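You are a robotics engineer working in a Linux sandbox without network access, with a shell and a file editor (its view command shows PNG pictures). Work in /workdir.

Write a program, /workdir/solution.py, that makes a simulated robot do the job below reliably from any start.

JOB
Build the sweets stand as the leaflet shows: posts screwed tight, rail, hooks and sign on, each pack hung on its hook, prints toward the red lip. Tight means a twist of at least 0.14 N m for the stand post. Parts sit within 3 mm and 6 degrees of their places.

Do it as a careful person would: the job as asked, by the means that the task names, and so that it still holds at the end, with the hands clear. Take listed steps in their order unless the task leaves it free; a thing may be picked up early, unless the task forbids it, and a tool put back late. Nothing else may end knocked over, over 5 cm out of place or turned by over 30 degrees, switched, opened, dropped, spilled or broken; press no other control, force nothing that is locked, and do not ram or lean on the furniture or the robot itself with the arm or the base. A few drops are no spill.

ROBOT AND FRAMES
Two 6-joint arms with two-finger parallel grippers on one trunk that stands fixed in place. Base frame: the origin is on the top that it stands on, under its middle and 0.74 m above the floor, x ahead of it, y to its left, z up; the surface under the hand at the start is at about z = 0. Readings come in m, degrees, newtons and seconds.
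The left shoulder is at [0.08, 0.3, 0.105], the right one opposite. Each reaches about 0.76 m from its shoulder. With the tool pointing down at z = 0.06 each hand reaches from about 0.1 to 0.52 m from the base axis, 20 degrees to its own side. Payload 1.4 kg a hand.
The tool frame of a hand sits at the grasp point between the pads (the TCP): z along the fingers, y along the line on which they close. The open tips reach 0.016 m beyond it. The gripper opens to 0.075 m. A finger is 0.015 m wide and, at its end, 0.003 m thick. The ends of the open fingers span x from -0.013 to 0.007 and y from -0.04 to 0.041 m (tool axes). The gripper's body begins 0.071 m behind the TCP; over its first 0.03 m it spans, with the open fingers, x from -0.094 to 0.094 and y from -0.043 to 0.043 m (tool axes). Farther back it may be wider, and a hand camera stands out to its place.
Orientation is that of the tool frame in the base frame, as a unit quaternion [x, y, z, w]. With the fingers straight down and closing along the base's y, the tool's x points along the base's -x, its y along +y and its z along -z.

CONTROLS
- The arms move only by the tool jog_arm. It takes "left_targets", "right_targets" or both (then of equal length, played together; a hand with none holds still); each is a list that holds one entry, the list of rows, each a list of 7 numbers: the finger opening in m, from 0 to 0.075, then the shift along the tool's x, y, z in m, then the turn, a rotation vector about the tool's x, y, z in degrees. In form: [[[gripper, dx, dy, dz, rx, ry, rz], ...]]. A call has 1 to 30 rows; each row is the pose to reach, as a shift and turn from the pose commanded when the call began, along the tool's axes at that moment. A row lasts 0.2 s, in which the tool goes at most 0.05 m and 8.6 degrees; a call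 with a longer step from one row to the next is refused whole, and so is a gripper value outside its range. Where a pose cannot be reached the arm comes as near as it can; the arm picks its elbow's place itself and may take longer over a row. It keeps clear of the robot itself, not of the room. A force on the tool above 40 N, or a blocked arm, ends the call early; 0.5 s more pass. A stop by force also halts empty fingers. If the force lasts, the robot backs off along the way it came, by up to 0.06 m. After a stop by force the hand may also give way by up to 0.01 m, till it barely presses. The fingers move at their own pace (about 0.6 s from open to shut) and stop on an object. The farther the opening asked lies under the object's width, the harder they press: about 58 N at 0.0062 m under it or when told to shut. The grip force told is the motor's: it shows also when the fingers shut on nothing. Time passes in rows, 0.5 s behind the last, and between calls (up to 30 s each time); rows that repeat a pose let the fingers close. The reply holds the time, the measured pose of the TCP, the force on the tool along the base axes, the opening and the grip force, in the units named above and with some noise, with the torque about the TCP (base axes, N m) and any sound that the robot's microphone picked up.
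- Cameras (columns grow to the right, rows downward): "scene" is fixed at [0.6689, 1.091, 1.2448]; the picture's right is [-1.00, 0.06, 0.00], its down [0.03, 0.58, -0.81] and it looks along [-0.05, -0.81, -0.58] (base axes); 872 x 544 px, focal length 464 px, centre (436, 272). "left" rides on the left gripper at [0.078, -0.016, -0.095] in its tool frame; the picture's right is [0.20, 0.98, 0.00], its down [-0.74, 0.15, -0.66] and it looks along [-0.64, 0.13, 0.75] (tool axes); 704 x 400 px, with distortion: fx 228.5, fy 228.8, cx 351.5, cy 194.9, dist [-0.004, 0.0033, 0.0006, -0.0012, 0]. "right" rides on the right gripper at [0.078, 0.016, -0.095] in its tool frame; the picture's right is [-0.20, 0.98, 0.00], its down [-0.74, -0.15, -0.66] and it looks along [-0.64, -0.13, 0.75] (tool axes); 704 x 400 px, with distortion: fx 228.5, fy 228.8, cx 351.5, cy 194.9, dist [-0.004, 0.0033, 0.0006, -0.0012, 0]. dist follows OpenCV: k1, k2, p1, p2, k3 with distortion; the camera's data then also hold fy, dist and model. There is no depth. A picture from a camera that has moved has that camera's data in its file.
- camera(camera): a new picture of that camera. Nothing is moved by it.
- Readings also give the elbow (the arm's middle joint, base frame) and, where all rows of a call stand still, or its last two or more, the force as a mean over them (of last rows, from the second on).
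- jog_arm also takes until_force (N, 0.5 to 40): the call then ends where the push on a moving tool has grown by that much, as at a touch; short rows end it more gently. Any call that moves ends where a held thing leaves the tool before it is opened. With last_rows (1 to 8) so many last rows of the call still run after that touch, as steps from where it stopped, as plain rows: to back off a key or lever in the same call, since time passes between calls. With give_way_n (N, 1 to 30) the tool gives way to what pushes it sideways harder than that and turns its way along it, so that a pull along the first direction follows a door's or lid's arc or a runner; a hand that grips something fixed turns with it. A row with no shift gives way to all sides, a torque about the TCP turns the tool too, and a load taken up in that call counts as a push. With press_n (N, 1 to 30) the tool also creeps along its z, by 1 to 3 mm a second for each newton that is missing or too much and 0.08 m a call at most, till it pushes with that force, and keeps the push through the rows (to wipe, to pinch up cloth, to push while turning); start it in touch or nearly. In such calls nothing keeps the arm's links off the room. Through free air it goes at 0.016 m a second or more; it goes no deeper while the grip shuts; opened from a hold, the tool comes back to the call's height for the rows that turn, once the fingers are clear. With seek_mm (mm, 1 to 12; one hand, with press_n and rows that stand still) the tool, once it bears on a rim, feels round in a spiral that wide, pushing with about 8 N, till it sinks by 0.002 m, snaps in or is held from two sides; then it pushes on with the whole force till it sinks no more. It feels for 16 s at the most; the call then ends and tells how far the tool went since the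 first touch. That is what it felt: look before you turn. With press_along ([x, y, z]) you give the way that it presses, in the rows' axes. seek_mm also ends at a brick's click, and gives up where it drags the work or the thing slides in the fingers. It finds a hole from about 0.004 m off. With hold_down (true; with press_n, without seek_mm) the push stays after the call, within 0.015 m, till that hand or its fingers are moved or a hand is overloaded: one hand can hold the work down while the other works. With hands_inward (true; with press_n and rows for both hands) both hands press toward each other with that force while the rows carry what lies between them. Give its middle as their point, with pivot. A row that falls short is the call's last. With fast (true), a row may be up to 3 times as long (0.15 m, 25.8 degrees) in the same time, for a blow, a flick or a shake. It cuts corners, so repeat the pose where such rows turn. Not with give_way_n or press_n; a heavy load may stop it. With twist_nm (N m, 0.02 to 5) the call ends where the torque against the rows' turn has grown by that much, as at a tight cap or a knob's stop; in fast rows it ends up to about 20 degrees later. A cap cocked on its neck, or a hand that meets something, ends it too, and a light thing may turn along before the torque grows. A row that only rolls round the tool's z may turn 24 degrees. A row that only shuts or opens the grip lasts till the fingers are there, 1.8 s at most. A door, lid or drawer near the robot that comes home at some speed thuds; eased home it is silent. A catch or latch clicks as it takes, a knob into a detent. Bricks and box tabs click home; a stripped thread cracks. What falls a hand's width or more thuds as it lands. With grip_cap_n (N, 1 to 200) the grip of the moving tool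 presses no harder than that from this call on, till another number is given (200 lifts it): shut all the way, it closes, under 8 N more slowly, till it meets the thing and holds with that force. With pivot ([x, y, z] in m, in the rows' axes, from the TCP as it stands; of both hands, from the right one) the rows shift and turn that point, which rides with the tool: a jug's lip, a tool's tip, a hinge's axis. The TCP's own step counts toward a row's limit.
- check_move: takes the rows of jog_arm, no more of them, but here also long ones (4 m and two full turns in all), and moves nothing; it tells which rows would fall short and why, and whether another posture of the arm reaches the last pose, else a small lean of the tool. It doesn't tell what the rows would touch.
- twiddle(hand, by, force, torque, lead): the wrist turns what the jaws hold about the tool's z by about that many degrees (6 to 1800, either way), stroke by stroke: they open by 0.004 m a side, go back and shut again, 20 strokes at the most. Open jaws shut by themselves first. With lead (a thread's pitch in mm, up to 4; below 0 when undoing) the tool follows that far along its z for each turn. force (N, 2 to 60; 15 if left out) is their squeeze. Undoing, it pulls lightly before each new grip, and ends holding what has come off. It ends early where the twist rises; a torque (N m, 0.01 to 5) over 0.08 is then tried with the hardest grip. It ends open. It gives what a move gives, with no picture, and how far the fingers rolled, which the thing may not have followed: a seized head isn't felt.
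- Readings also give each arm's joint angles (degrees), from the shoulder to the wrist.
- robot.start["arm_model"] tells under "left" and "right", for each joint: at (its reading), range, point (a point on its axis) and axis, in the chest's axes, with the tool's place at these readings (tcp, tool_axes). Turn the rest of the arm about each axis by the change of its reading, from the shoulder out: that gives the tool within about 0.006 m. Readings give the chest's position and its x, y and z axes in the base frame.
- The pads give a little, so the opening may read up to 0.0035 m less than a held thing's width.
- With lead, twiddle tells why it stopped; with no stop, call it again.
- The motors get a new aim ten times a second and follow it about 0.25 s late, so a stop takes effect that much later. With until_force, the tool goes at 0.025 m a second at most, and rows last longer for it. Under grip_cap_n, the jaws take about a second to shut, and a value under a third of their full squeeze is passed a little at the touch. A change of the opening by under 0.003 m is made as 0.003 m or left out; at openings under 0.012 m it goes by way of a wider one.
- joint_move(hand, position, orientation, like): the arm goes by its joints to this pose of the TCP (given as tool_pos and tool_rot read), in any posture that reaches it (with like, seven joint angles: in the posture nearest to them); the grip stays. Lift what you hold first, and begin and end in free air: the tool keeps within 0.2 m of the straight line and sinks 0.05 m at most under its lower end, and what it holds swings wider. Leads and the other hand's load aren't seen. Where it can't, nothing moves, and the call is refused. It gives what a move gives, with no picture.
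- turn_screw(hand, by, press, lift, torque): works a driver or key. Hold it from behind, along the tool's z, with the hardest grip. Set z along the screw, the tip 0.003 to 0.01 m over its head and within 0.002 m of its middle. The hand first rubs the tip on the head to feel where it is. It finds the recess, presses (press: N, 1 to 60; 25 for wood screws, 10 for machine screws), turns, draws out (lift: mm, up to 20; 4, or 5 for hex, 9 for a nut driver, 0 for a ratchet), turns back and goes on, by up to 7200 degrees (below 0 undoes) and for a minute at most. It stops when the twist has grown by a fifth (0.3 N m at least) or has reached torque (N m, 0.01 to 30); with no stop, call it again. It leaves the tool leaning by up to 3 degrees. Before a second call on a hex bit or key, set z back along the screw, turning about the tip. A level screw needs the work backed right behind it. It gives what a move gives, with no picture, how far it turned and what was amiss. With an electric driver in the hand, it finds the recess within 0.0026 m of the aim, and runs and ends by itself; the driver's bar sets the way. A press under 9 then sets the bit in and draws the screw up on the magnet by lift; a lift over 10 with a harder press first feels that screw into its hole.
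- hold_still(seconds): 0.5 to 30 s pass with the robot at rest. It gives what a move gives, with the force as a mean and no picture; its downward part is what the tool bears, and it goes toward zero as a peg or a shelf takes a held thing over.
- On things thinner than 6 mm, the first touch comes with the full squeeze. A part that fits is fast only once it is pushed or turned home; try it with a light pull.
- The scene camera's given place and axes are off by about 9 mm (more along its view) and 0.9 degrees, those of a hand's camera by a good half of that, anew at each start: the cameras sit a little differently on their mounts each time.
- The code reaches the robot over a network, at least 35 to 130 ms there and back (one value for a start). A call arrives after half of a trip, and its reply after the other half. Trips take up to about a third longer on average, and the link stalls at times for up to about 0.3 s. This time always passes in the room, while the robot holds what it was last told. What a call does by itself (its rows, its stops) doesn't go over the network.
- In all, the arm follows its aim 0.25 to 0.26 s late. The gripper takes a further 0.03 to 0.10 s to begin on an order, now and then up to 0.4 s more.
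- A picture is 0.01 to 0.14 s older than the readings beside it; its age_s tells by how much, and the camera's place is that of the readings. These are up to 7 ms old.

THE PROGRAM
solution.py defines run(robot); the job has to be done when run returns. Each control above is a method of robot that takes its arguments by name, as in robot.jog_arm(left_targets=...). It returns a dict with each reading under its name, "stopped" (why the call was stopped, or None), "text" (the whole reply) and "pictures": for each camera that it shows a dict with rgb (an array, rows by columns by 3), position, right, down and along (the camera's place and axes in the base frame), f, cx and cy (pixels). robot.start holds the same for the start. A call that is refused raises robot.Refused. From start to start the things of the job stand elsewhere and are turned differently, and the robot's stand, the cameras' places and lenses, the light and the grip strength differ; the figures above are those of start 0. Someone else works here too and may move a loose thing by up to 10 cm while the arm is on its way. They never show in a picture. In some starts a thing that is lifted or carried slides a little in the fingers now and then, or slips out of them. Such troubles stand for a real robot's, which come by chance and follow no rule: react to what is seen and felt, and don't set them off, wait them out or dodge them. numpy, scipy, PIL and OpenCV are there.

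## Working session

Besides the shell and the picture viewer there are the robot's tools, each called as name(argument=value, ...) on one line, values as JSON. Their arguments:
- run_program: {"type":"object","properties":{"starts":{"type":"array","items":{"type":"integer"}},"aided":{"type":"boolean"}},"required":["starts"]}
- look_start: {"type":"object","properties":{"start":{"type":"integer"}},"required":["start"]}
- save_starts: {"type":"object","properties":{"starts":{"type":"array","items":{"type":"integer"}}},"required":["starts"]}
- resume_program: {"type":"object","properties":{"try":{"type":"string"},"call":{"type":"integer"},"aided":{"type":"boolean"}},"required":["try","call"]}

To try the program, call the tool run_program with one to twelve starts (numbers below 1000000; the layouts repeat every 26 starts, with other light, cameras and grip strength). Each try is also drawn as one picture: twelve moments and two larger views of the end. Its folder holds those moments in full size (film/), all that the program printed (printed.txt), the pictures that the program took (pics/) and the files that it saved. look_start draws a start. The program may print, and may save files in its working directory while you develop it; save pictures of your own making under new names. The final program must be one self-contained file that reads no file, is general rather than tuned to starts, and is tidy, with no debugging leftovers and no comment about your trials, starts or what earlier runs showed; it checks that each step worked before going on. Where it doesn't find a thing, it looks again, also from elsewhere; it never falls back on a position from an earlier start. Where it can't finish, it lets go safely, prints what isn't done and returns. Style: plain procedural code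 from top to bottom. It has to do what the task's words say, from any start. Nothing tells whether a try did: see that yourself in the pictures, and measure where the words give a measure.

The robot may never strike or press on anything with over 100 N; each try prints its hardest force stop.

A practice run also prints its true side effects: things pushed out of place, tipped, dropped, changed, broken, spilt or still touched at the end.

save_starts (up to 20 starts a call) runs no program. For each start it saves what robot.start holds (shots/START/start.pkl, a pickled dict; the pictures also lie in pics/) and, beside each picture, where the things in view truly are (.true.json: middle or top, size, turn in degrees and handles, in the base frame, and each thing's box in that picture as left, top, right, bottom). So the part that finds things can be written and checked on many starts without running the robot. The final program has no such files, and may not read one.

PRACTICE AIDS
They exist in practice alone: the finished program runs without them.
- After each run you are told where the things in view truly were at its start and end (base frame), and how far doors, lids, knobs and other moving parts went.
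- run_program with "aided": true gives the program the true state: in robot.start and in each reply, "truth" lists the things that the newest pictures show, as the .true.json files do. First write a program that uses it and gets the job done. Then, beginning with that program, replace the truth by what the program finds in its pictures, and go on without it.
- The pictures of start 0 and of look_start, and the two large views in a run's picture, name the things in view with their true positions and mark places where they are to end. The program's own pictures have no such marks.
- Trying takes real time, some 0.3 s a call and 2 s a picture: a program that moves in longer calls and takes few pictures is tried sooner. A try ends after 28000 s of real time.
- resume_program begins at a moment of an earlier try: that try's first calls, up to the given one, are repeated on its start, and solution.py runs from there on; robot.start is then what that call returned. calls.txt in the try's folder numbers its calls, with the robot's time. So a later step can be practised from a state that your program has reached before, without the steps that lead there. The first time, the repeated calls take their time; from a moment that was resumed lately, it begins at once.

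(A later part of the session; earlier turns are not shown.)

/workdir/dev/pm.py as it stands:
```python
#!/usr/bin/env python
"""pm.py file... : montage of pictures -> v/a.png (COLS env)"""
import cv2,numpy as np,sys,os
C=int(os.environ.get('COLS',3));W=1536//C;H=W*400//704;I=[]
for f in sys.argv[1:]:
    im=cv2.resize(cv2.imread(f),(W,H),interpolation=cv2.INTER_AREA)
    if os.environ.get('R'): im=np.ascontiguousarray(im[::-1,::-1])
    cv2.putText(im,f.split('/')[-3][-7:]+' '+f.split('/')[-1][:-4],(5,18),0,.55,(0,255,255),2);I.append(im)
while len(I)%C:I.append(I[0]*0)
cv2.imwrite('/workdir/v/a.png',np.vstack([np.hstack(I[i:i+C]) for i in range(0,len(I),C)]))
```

View /workdir/v/a.png

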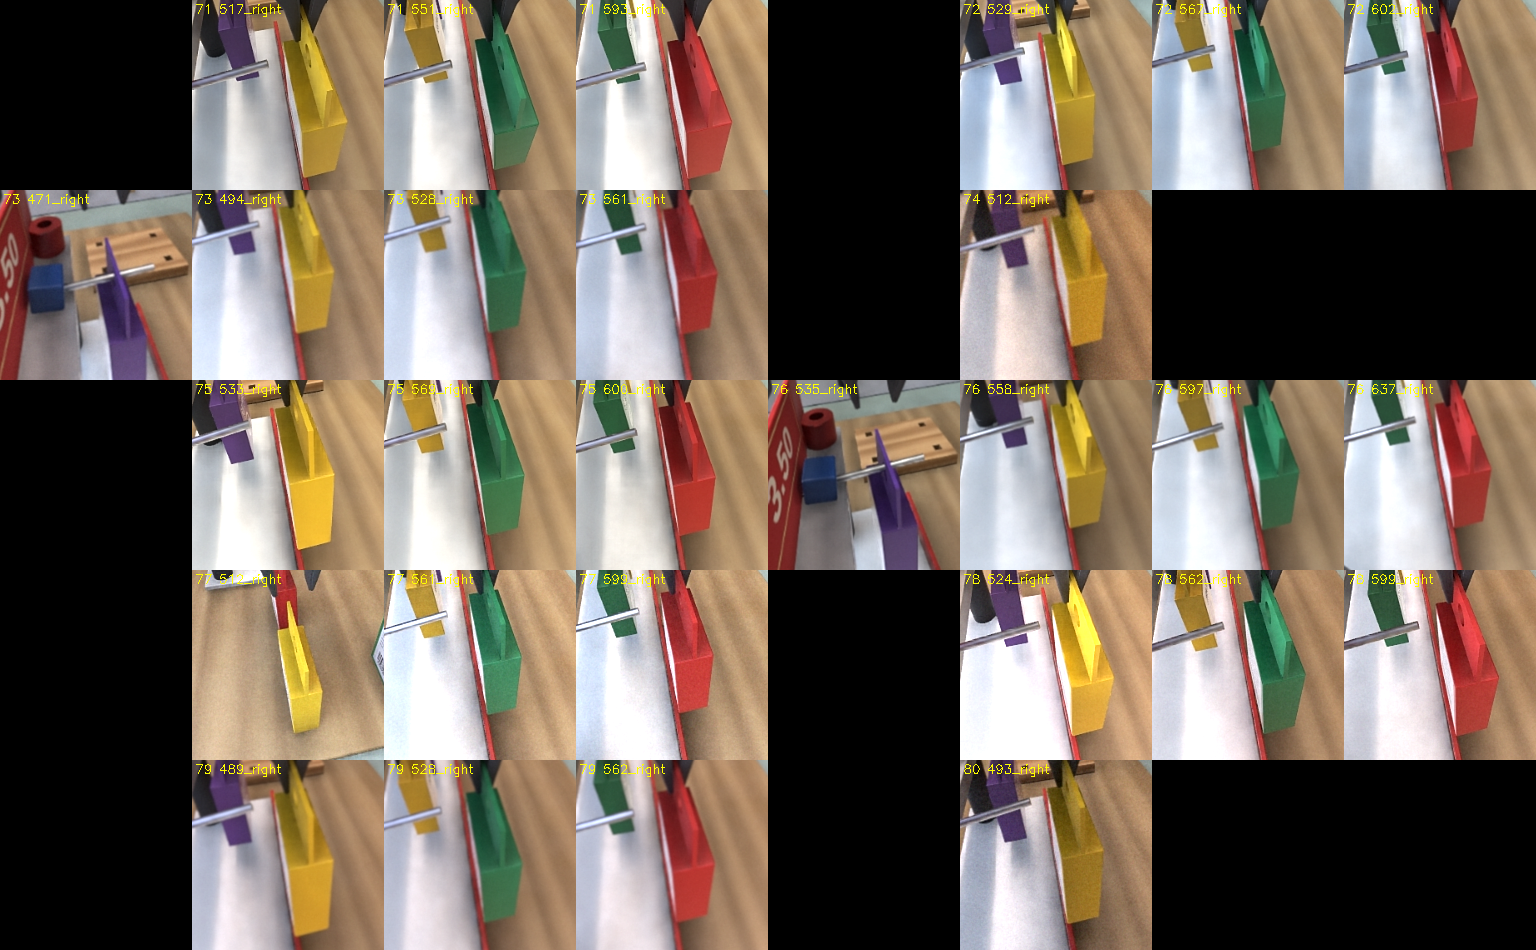

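```bash
cd /workdir; cat > dev/faces.py <<'E'
import cv2,numpy as np,glob,json,sys
rows=[]
for d in sys.argv[1:]:
    fs=sorted(glob.glob(d+'/pics/*_right.png'),key=lambda f:int(f.split('/')[-1].split('_')[0]))[-62:]
    T=[]
    for f in fs:
        j=json.load(open(f[:-4]+'.json'))
        Rc=np.array([j['right'],j['down'],j['along']]).T
        M=np.array([[-.2,.98,0],[-.74,-.15,-.66],[-.64,-.13,.75]]).T
        T.append(np.array(j['position'])-Rc@M.T@[.078,.016,-.095])
    T=np.array(T);r=[]
    for y in (.082,.004,-.074,-.152):
        f=fs[np.linalg.norm(T-[.285,y,.155],axis=1).argmin()]
        t=cv2.convertScaleAbs(np.ascontiguousarray(cv2.imread(f)[::-1,::-1][205:395,250:442]),alpha=1.4)
        cv2.putText(t,d[-2:]+' '+f.split('/')[-1][:-4],(3,13),0,.42,(0,255,255),1);r.append(t)
    rows.append(np.hstack(r))
if len(rows)%2: rows.append(rows[0]*0)
cv2.imwrite('/workdir/v/a.png',np.vstack([np.hstack(rows[i:i+2]) for i in range(0,len(rows),2)]))
E
python dev/faces.py runs/062_start{71..80}
```

```text
(no output)
```

View /workdir/v/a.png

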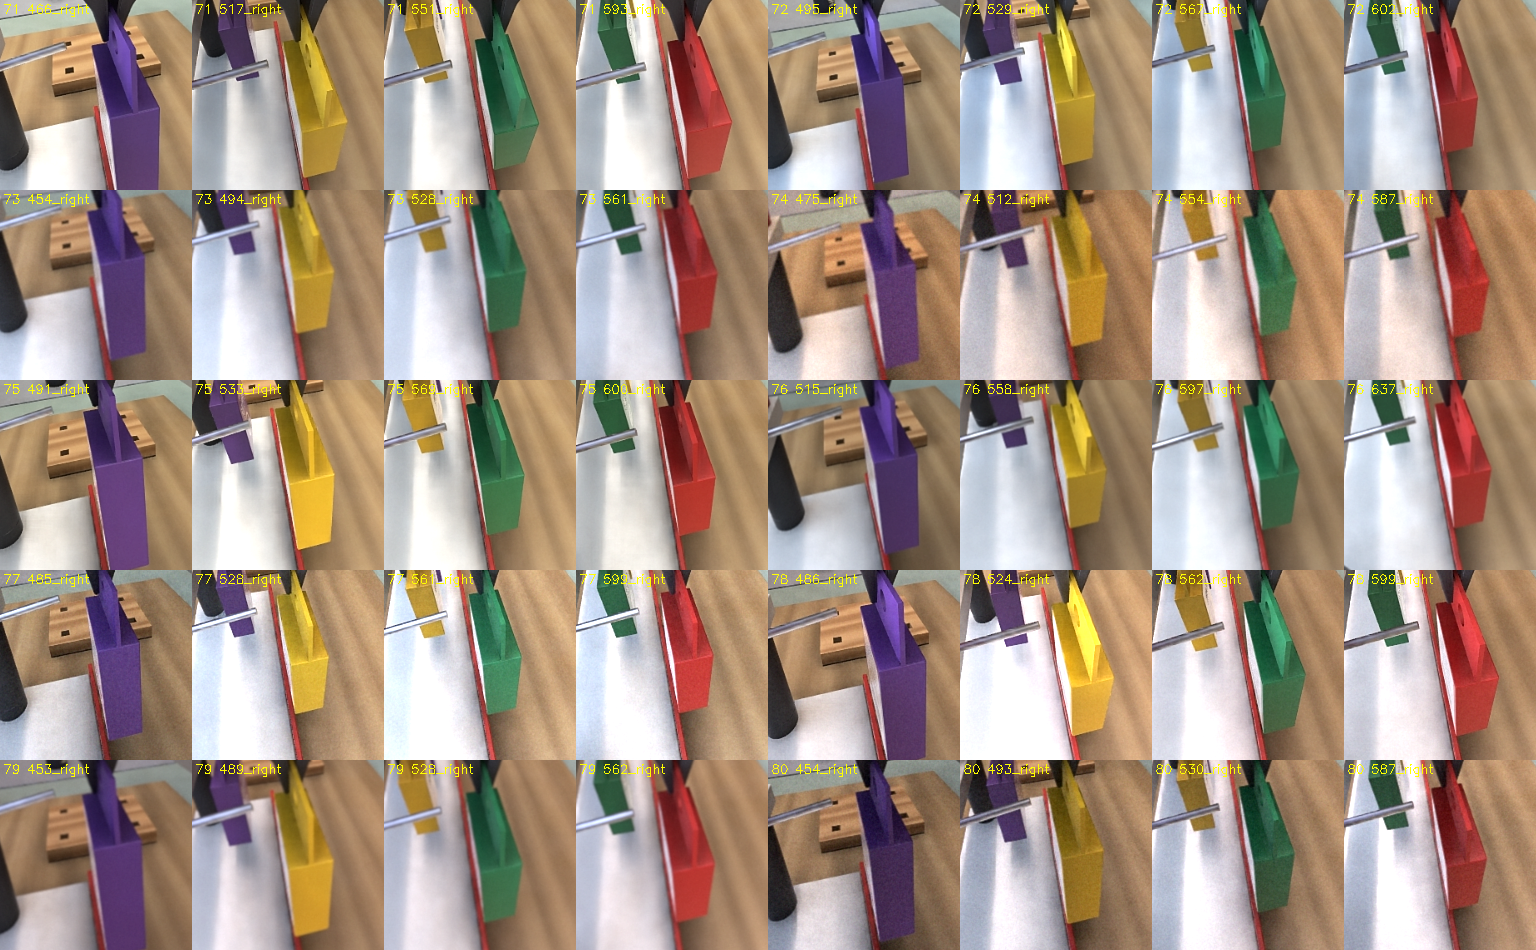

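```bash
cd /workdir; cmp solution.py runs/062_start80/solution.py && echo same; grep -nE "DEV|dlog|dev_|truth|open\(|pickle|imwrite|\.save|sleep|start [0-9]|trial|earlier" solution.py; grep -nE "^(import|from) |print\(|^class " solution.py; grep -n "#" solution.py | cut -c1-130; sed -n 1,24p solution.py; python - <<'E'
import glob,json
fs=sorted(glob.glob('runs/062_start72/pics/*.json'),key=lambda f:int(f.split('/')[-1].split('_')[0]))
for f in fs:
    n=int(f.split('/')[-1].split('_')[0])
    if 190<n<290: print(f.split('/')[-1][:-5],json.load(open(f)).get('position'),end='; ')
E
```

```text
same
7:from types import SimpleNamespace
9:import cv2
10:import numpy as np
11:from scipy.linalg import eigvalsh
12:from scipy.spatial import ConvexHull, KDTree
13:from scipy.spatial.transform import Rotation
20:class Trouble(Exception):
1805:            print("Trouble:", trouble)
1827:            print("Not done:", ", ".join(label for label, *_ in steps[done:]))
1830:        print("Not done: taking the hands away")
24:# ---------------------------------------------------------------- rigid motions
91:# ---------------------------------------------------------------- shapes
92:# Parts are made of convex solids, given in mm. A part's x points to its front, its z up.
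203:# How a part may rest on the board, and by how much that may vary: as it is laid out, and after a fall.
223:# The hand in its tool frame. A finger's y counts outward from its pad.
251:# ---------------------------------------------------------------- belief
252:# One Kalman filter holds the pose of every part and all that is off in the arms and cameras.
253:# Each unknown has six numbers. A pose is kept relative to its parent: the room, a hand or a part.
369:# ---------------------------------------------------------------- arms
518:# ---------------------------------------------------------------- pictures
997:# ---------------------------------------------------------------- moving and looking
1169:# ---------------------------------------------------------------- taking and placing
1173:LIGHT, FIRM = 3, 6.5  # how far (mm) a hand may lag behind its command, and so how hard it pushes
1186:# The grasps with which a part is fitted, and those with which it is only turned round or stood up.
1558:# ---------------------------------------------------------------- the steps of the leaflet
"""Builds the sweets stand as its leaflet shows: posts, rail, hooks, sign, packs.

The hand cameras find the parts by their colours and outlines. The same pictures show what is off in the arms' readings
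and how a part lies in the fingers. Each part is lined up by sight, put on, and looked at again before the next one.
A step that fails is tried anew, after a look around for whatever has slipped or been moved.
"""
from types import SimpleNamespace

import cv2
import numpy as np
from scipy.linalg import eigvalsh
from scipy.spatial import ConvexHull, KDTree
from scipy.spatial.transform import Rotation

MM = 0.001
DEG = np.pi / 180
HANDS = ("left", "right")


class Trouble(Exception):
    """A step did not work out."""


# ---------------------------------------------------------------- rigid motions
195_right [0.2669, -0.2552, 0.203]; 201_right [0.2655, -0.2555, 0.203]; 207_right [0.2666, -0.255, 0.2029]; 212_right [0.2663, -0.2553, 0.2029]; 219_right [0.2665, -0.256, 0.2032]; 225_right [0.2664, -0.2558, 0.2036]; 238_right [0.3118, -0.1408, 0.1272]; 240_right [0.312, -0.1414, 0.1142]; 242_right [0.3114, -0.1426, 0.1042]; 257_right [0.1651, -0.4536, 0.2968]; 260_right [0.0755, -0.2597, 0.2687]; 265_right [0.1032, -0.4789, 0.2982]; 267_right [0.1918, -0.1905, 0.2838]; 271_right [0.3078, -0.1488, 0.127]; 274_right [0.3079, -0.1475, 0.1143]; 276_right [0.3066, -0.1469, 0.104]; 286_right [0.3073, -0.1482, 0.1306]; 
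```

```bash
cd /workdir; P=runs/062_start72/pics; R=1 dev/pm.py $P/242_right.png $P/257_right.png $P/267_right.png $P/286_right.png runs/062_start71/pics/610_right.png runs/062_start74/pics/607_right.png
```

```text
(no output)
```

View /workdir/v/a.png

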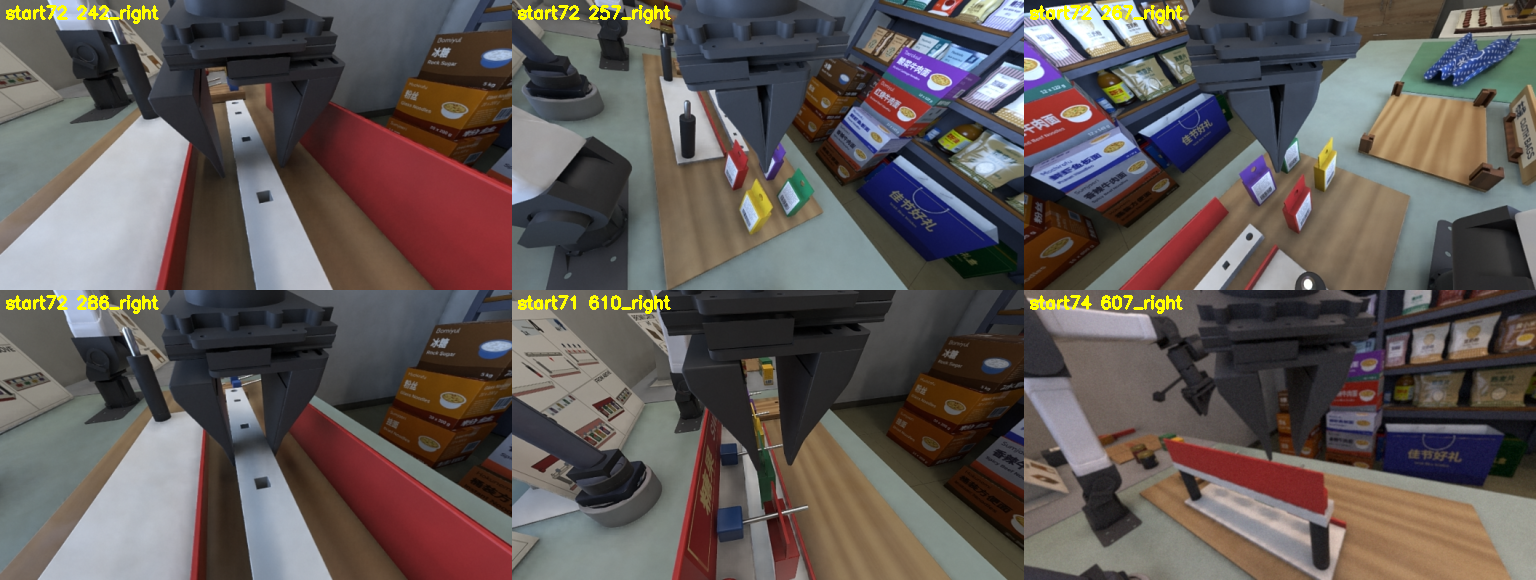

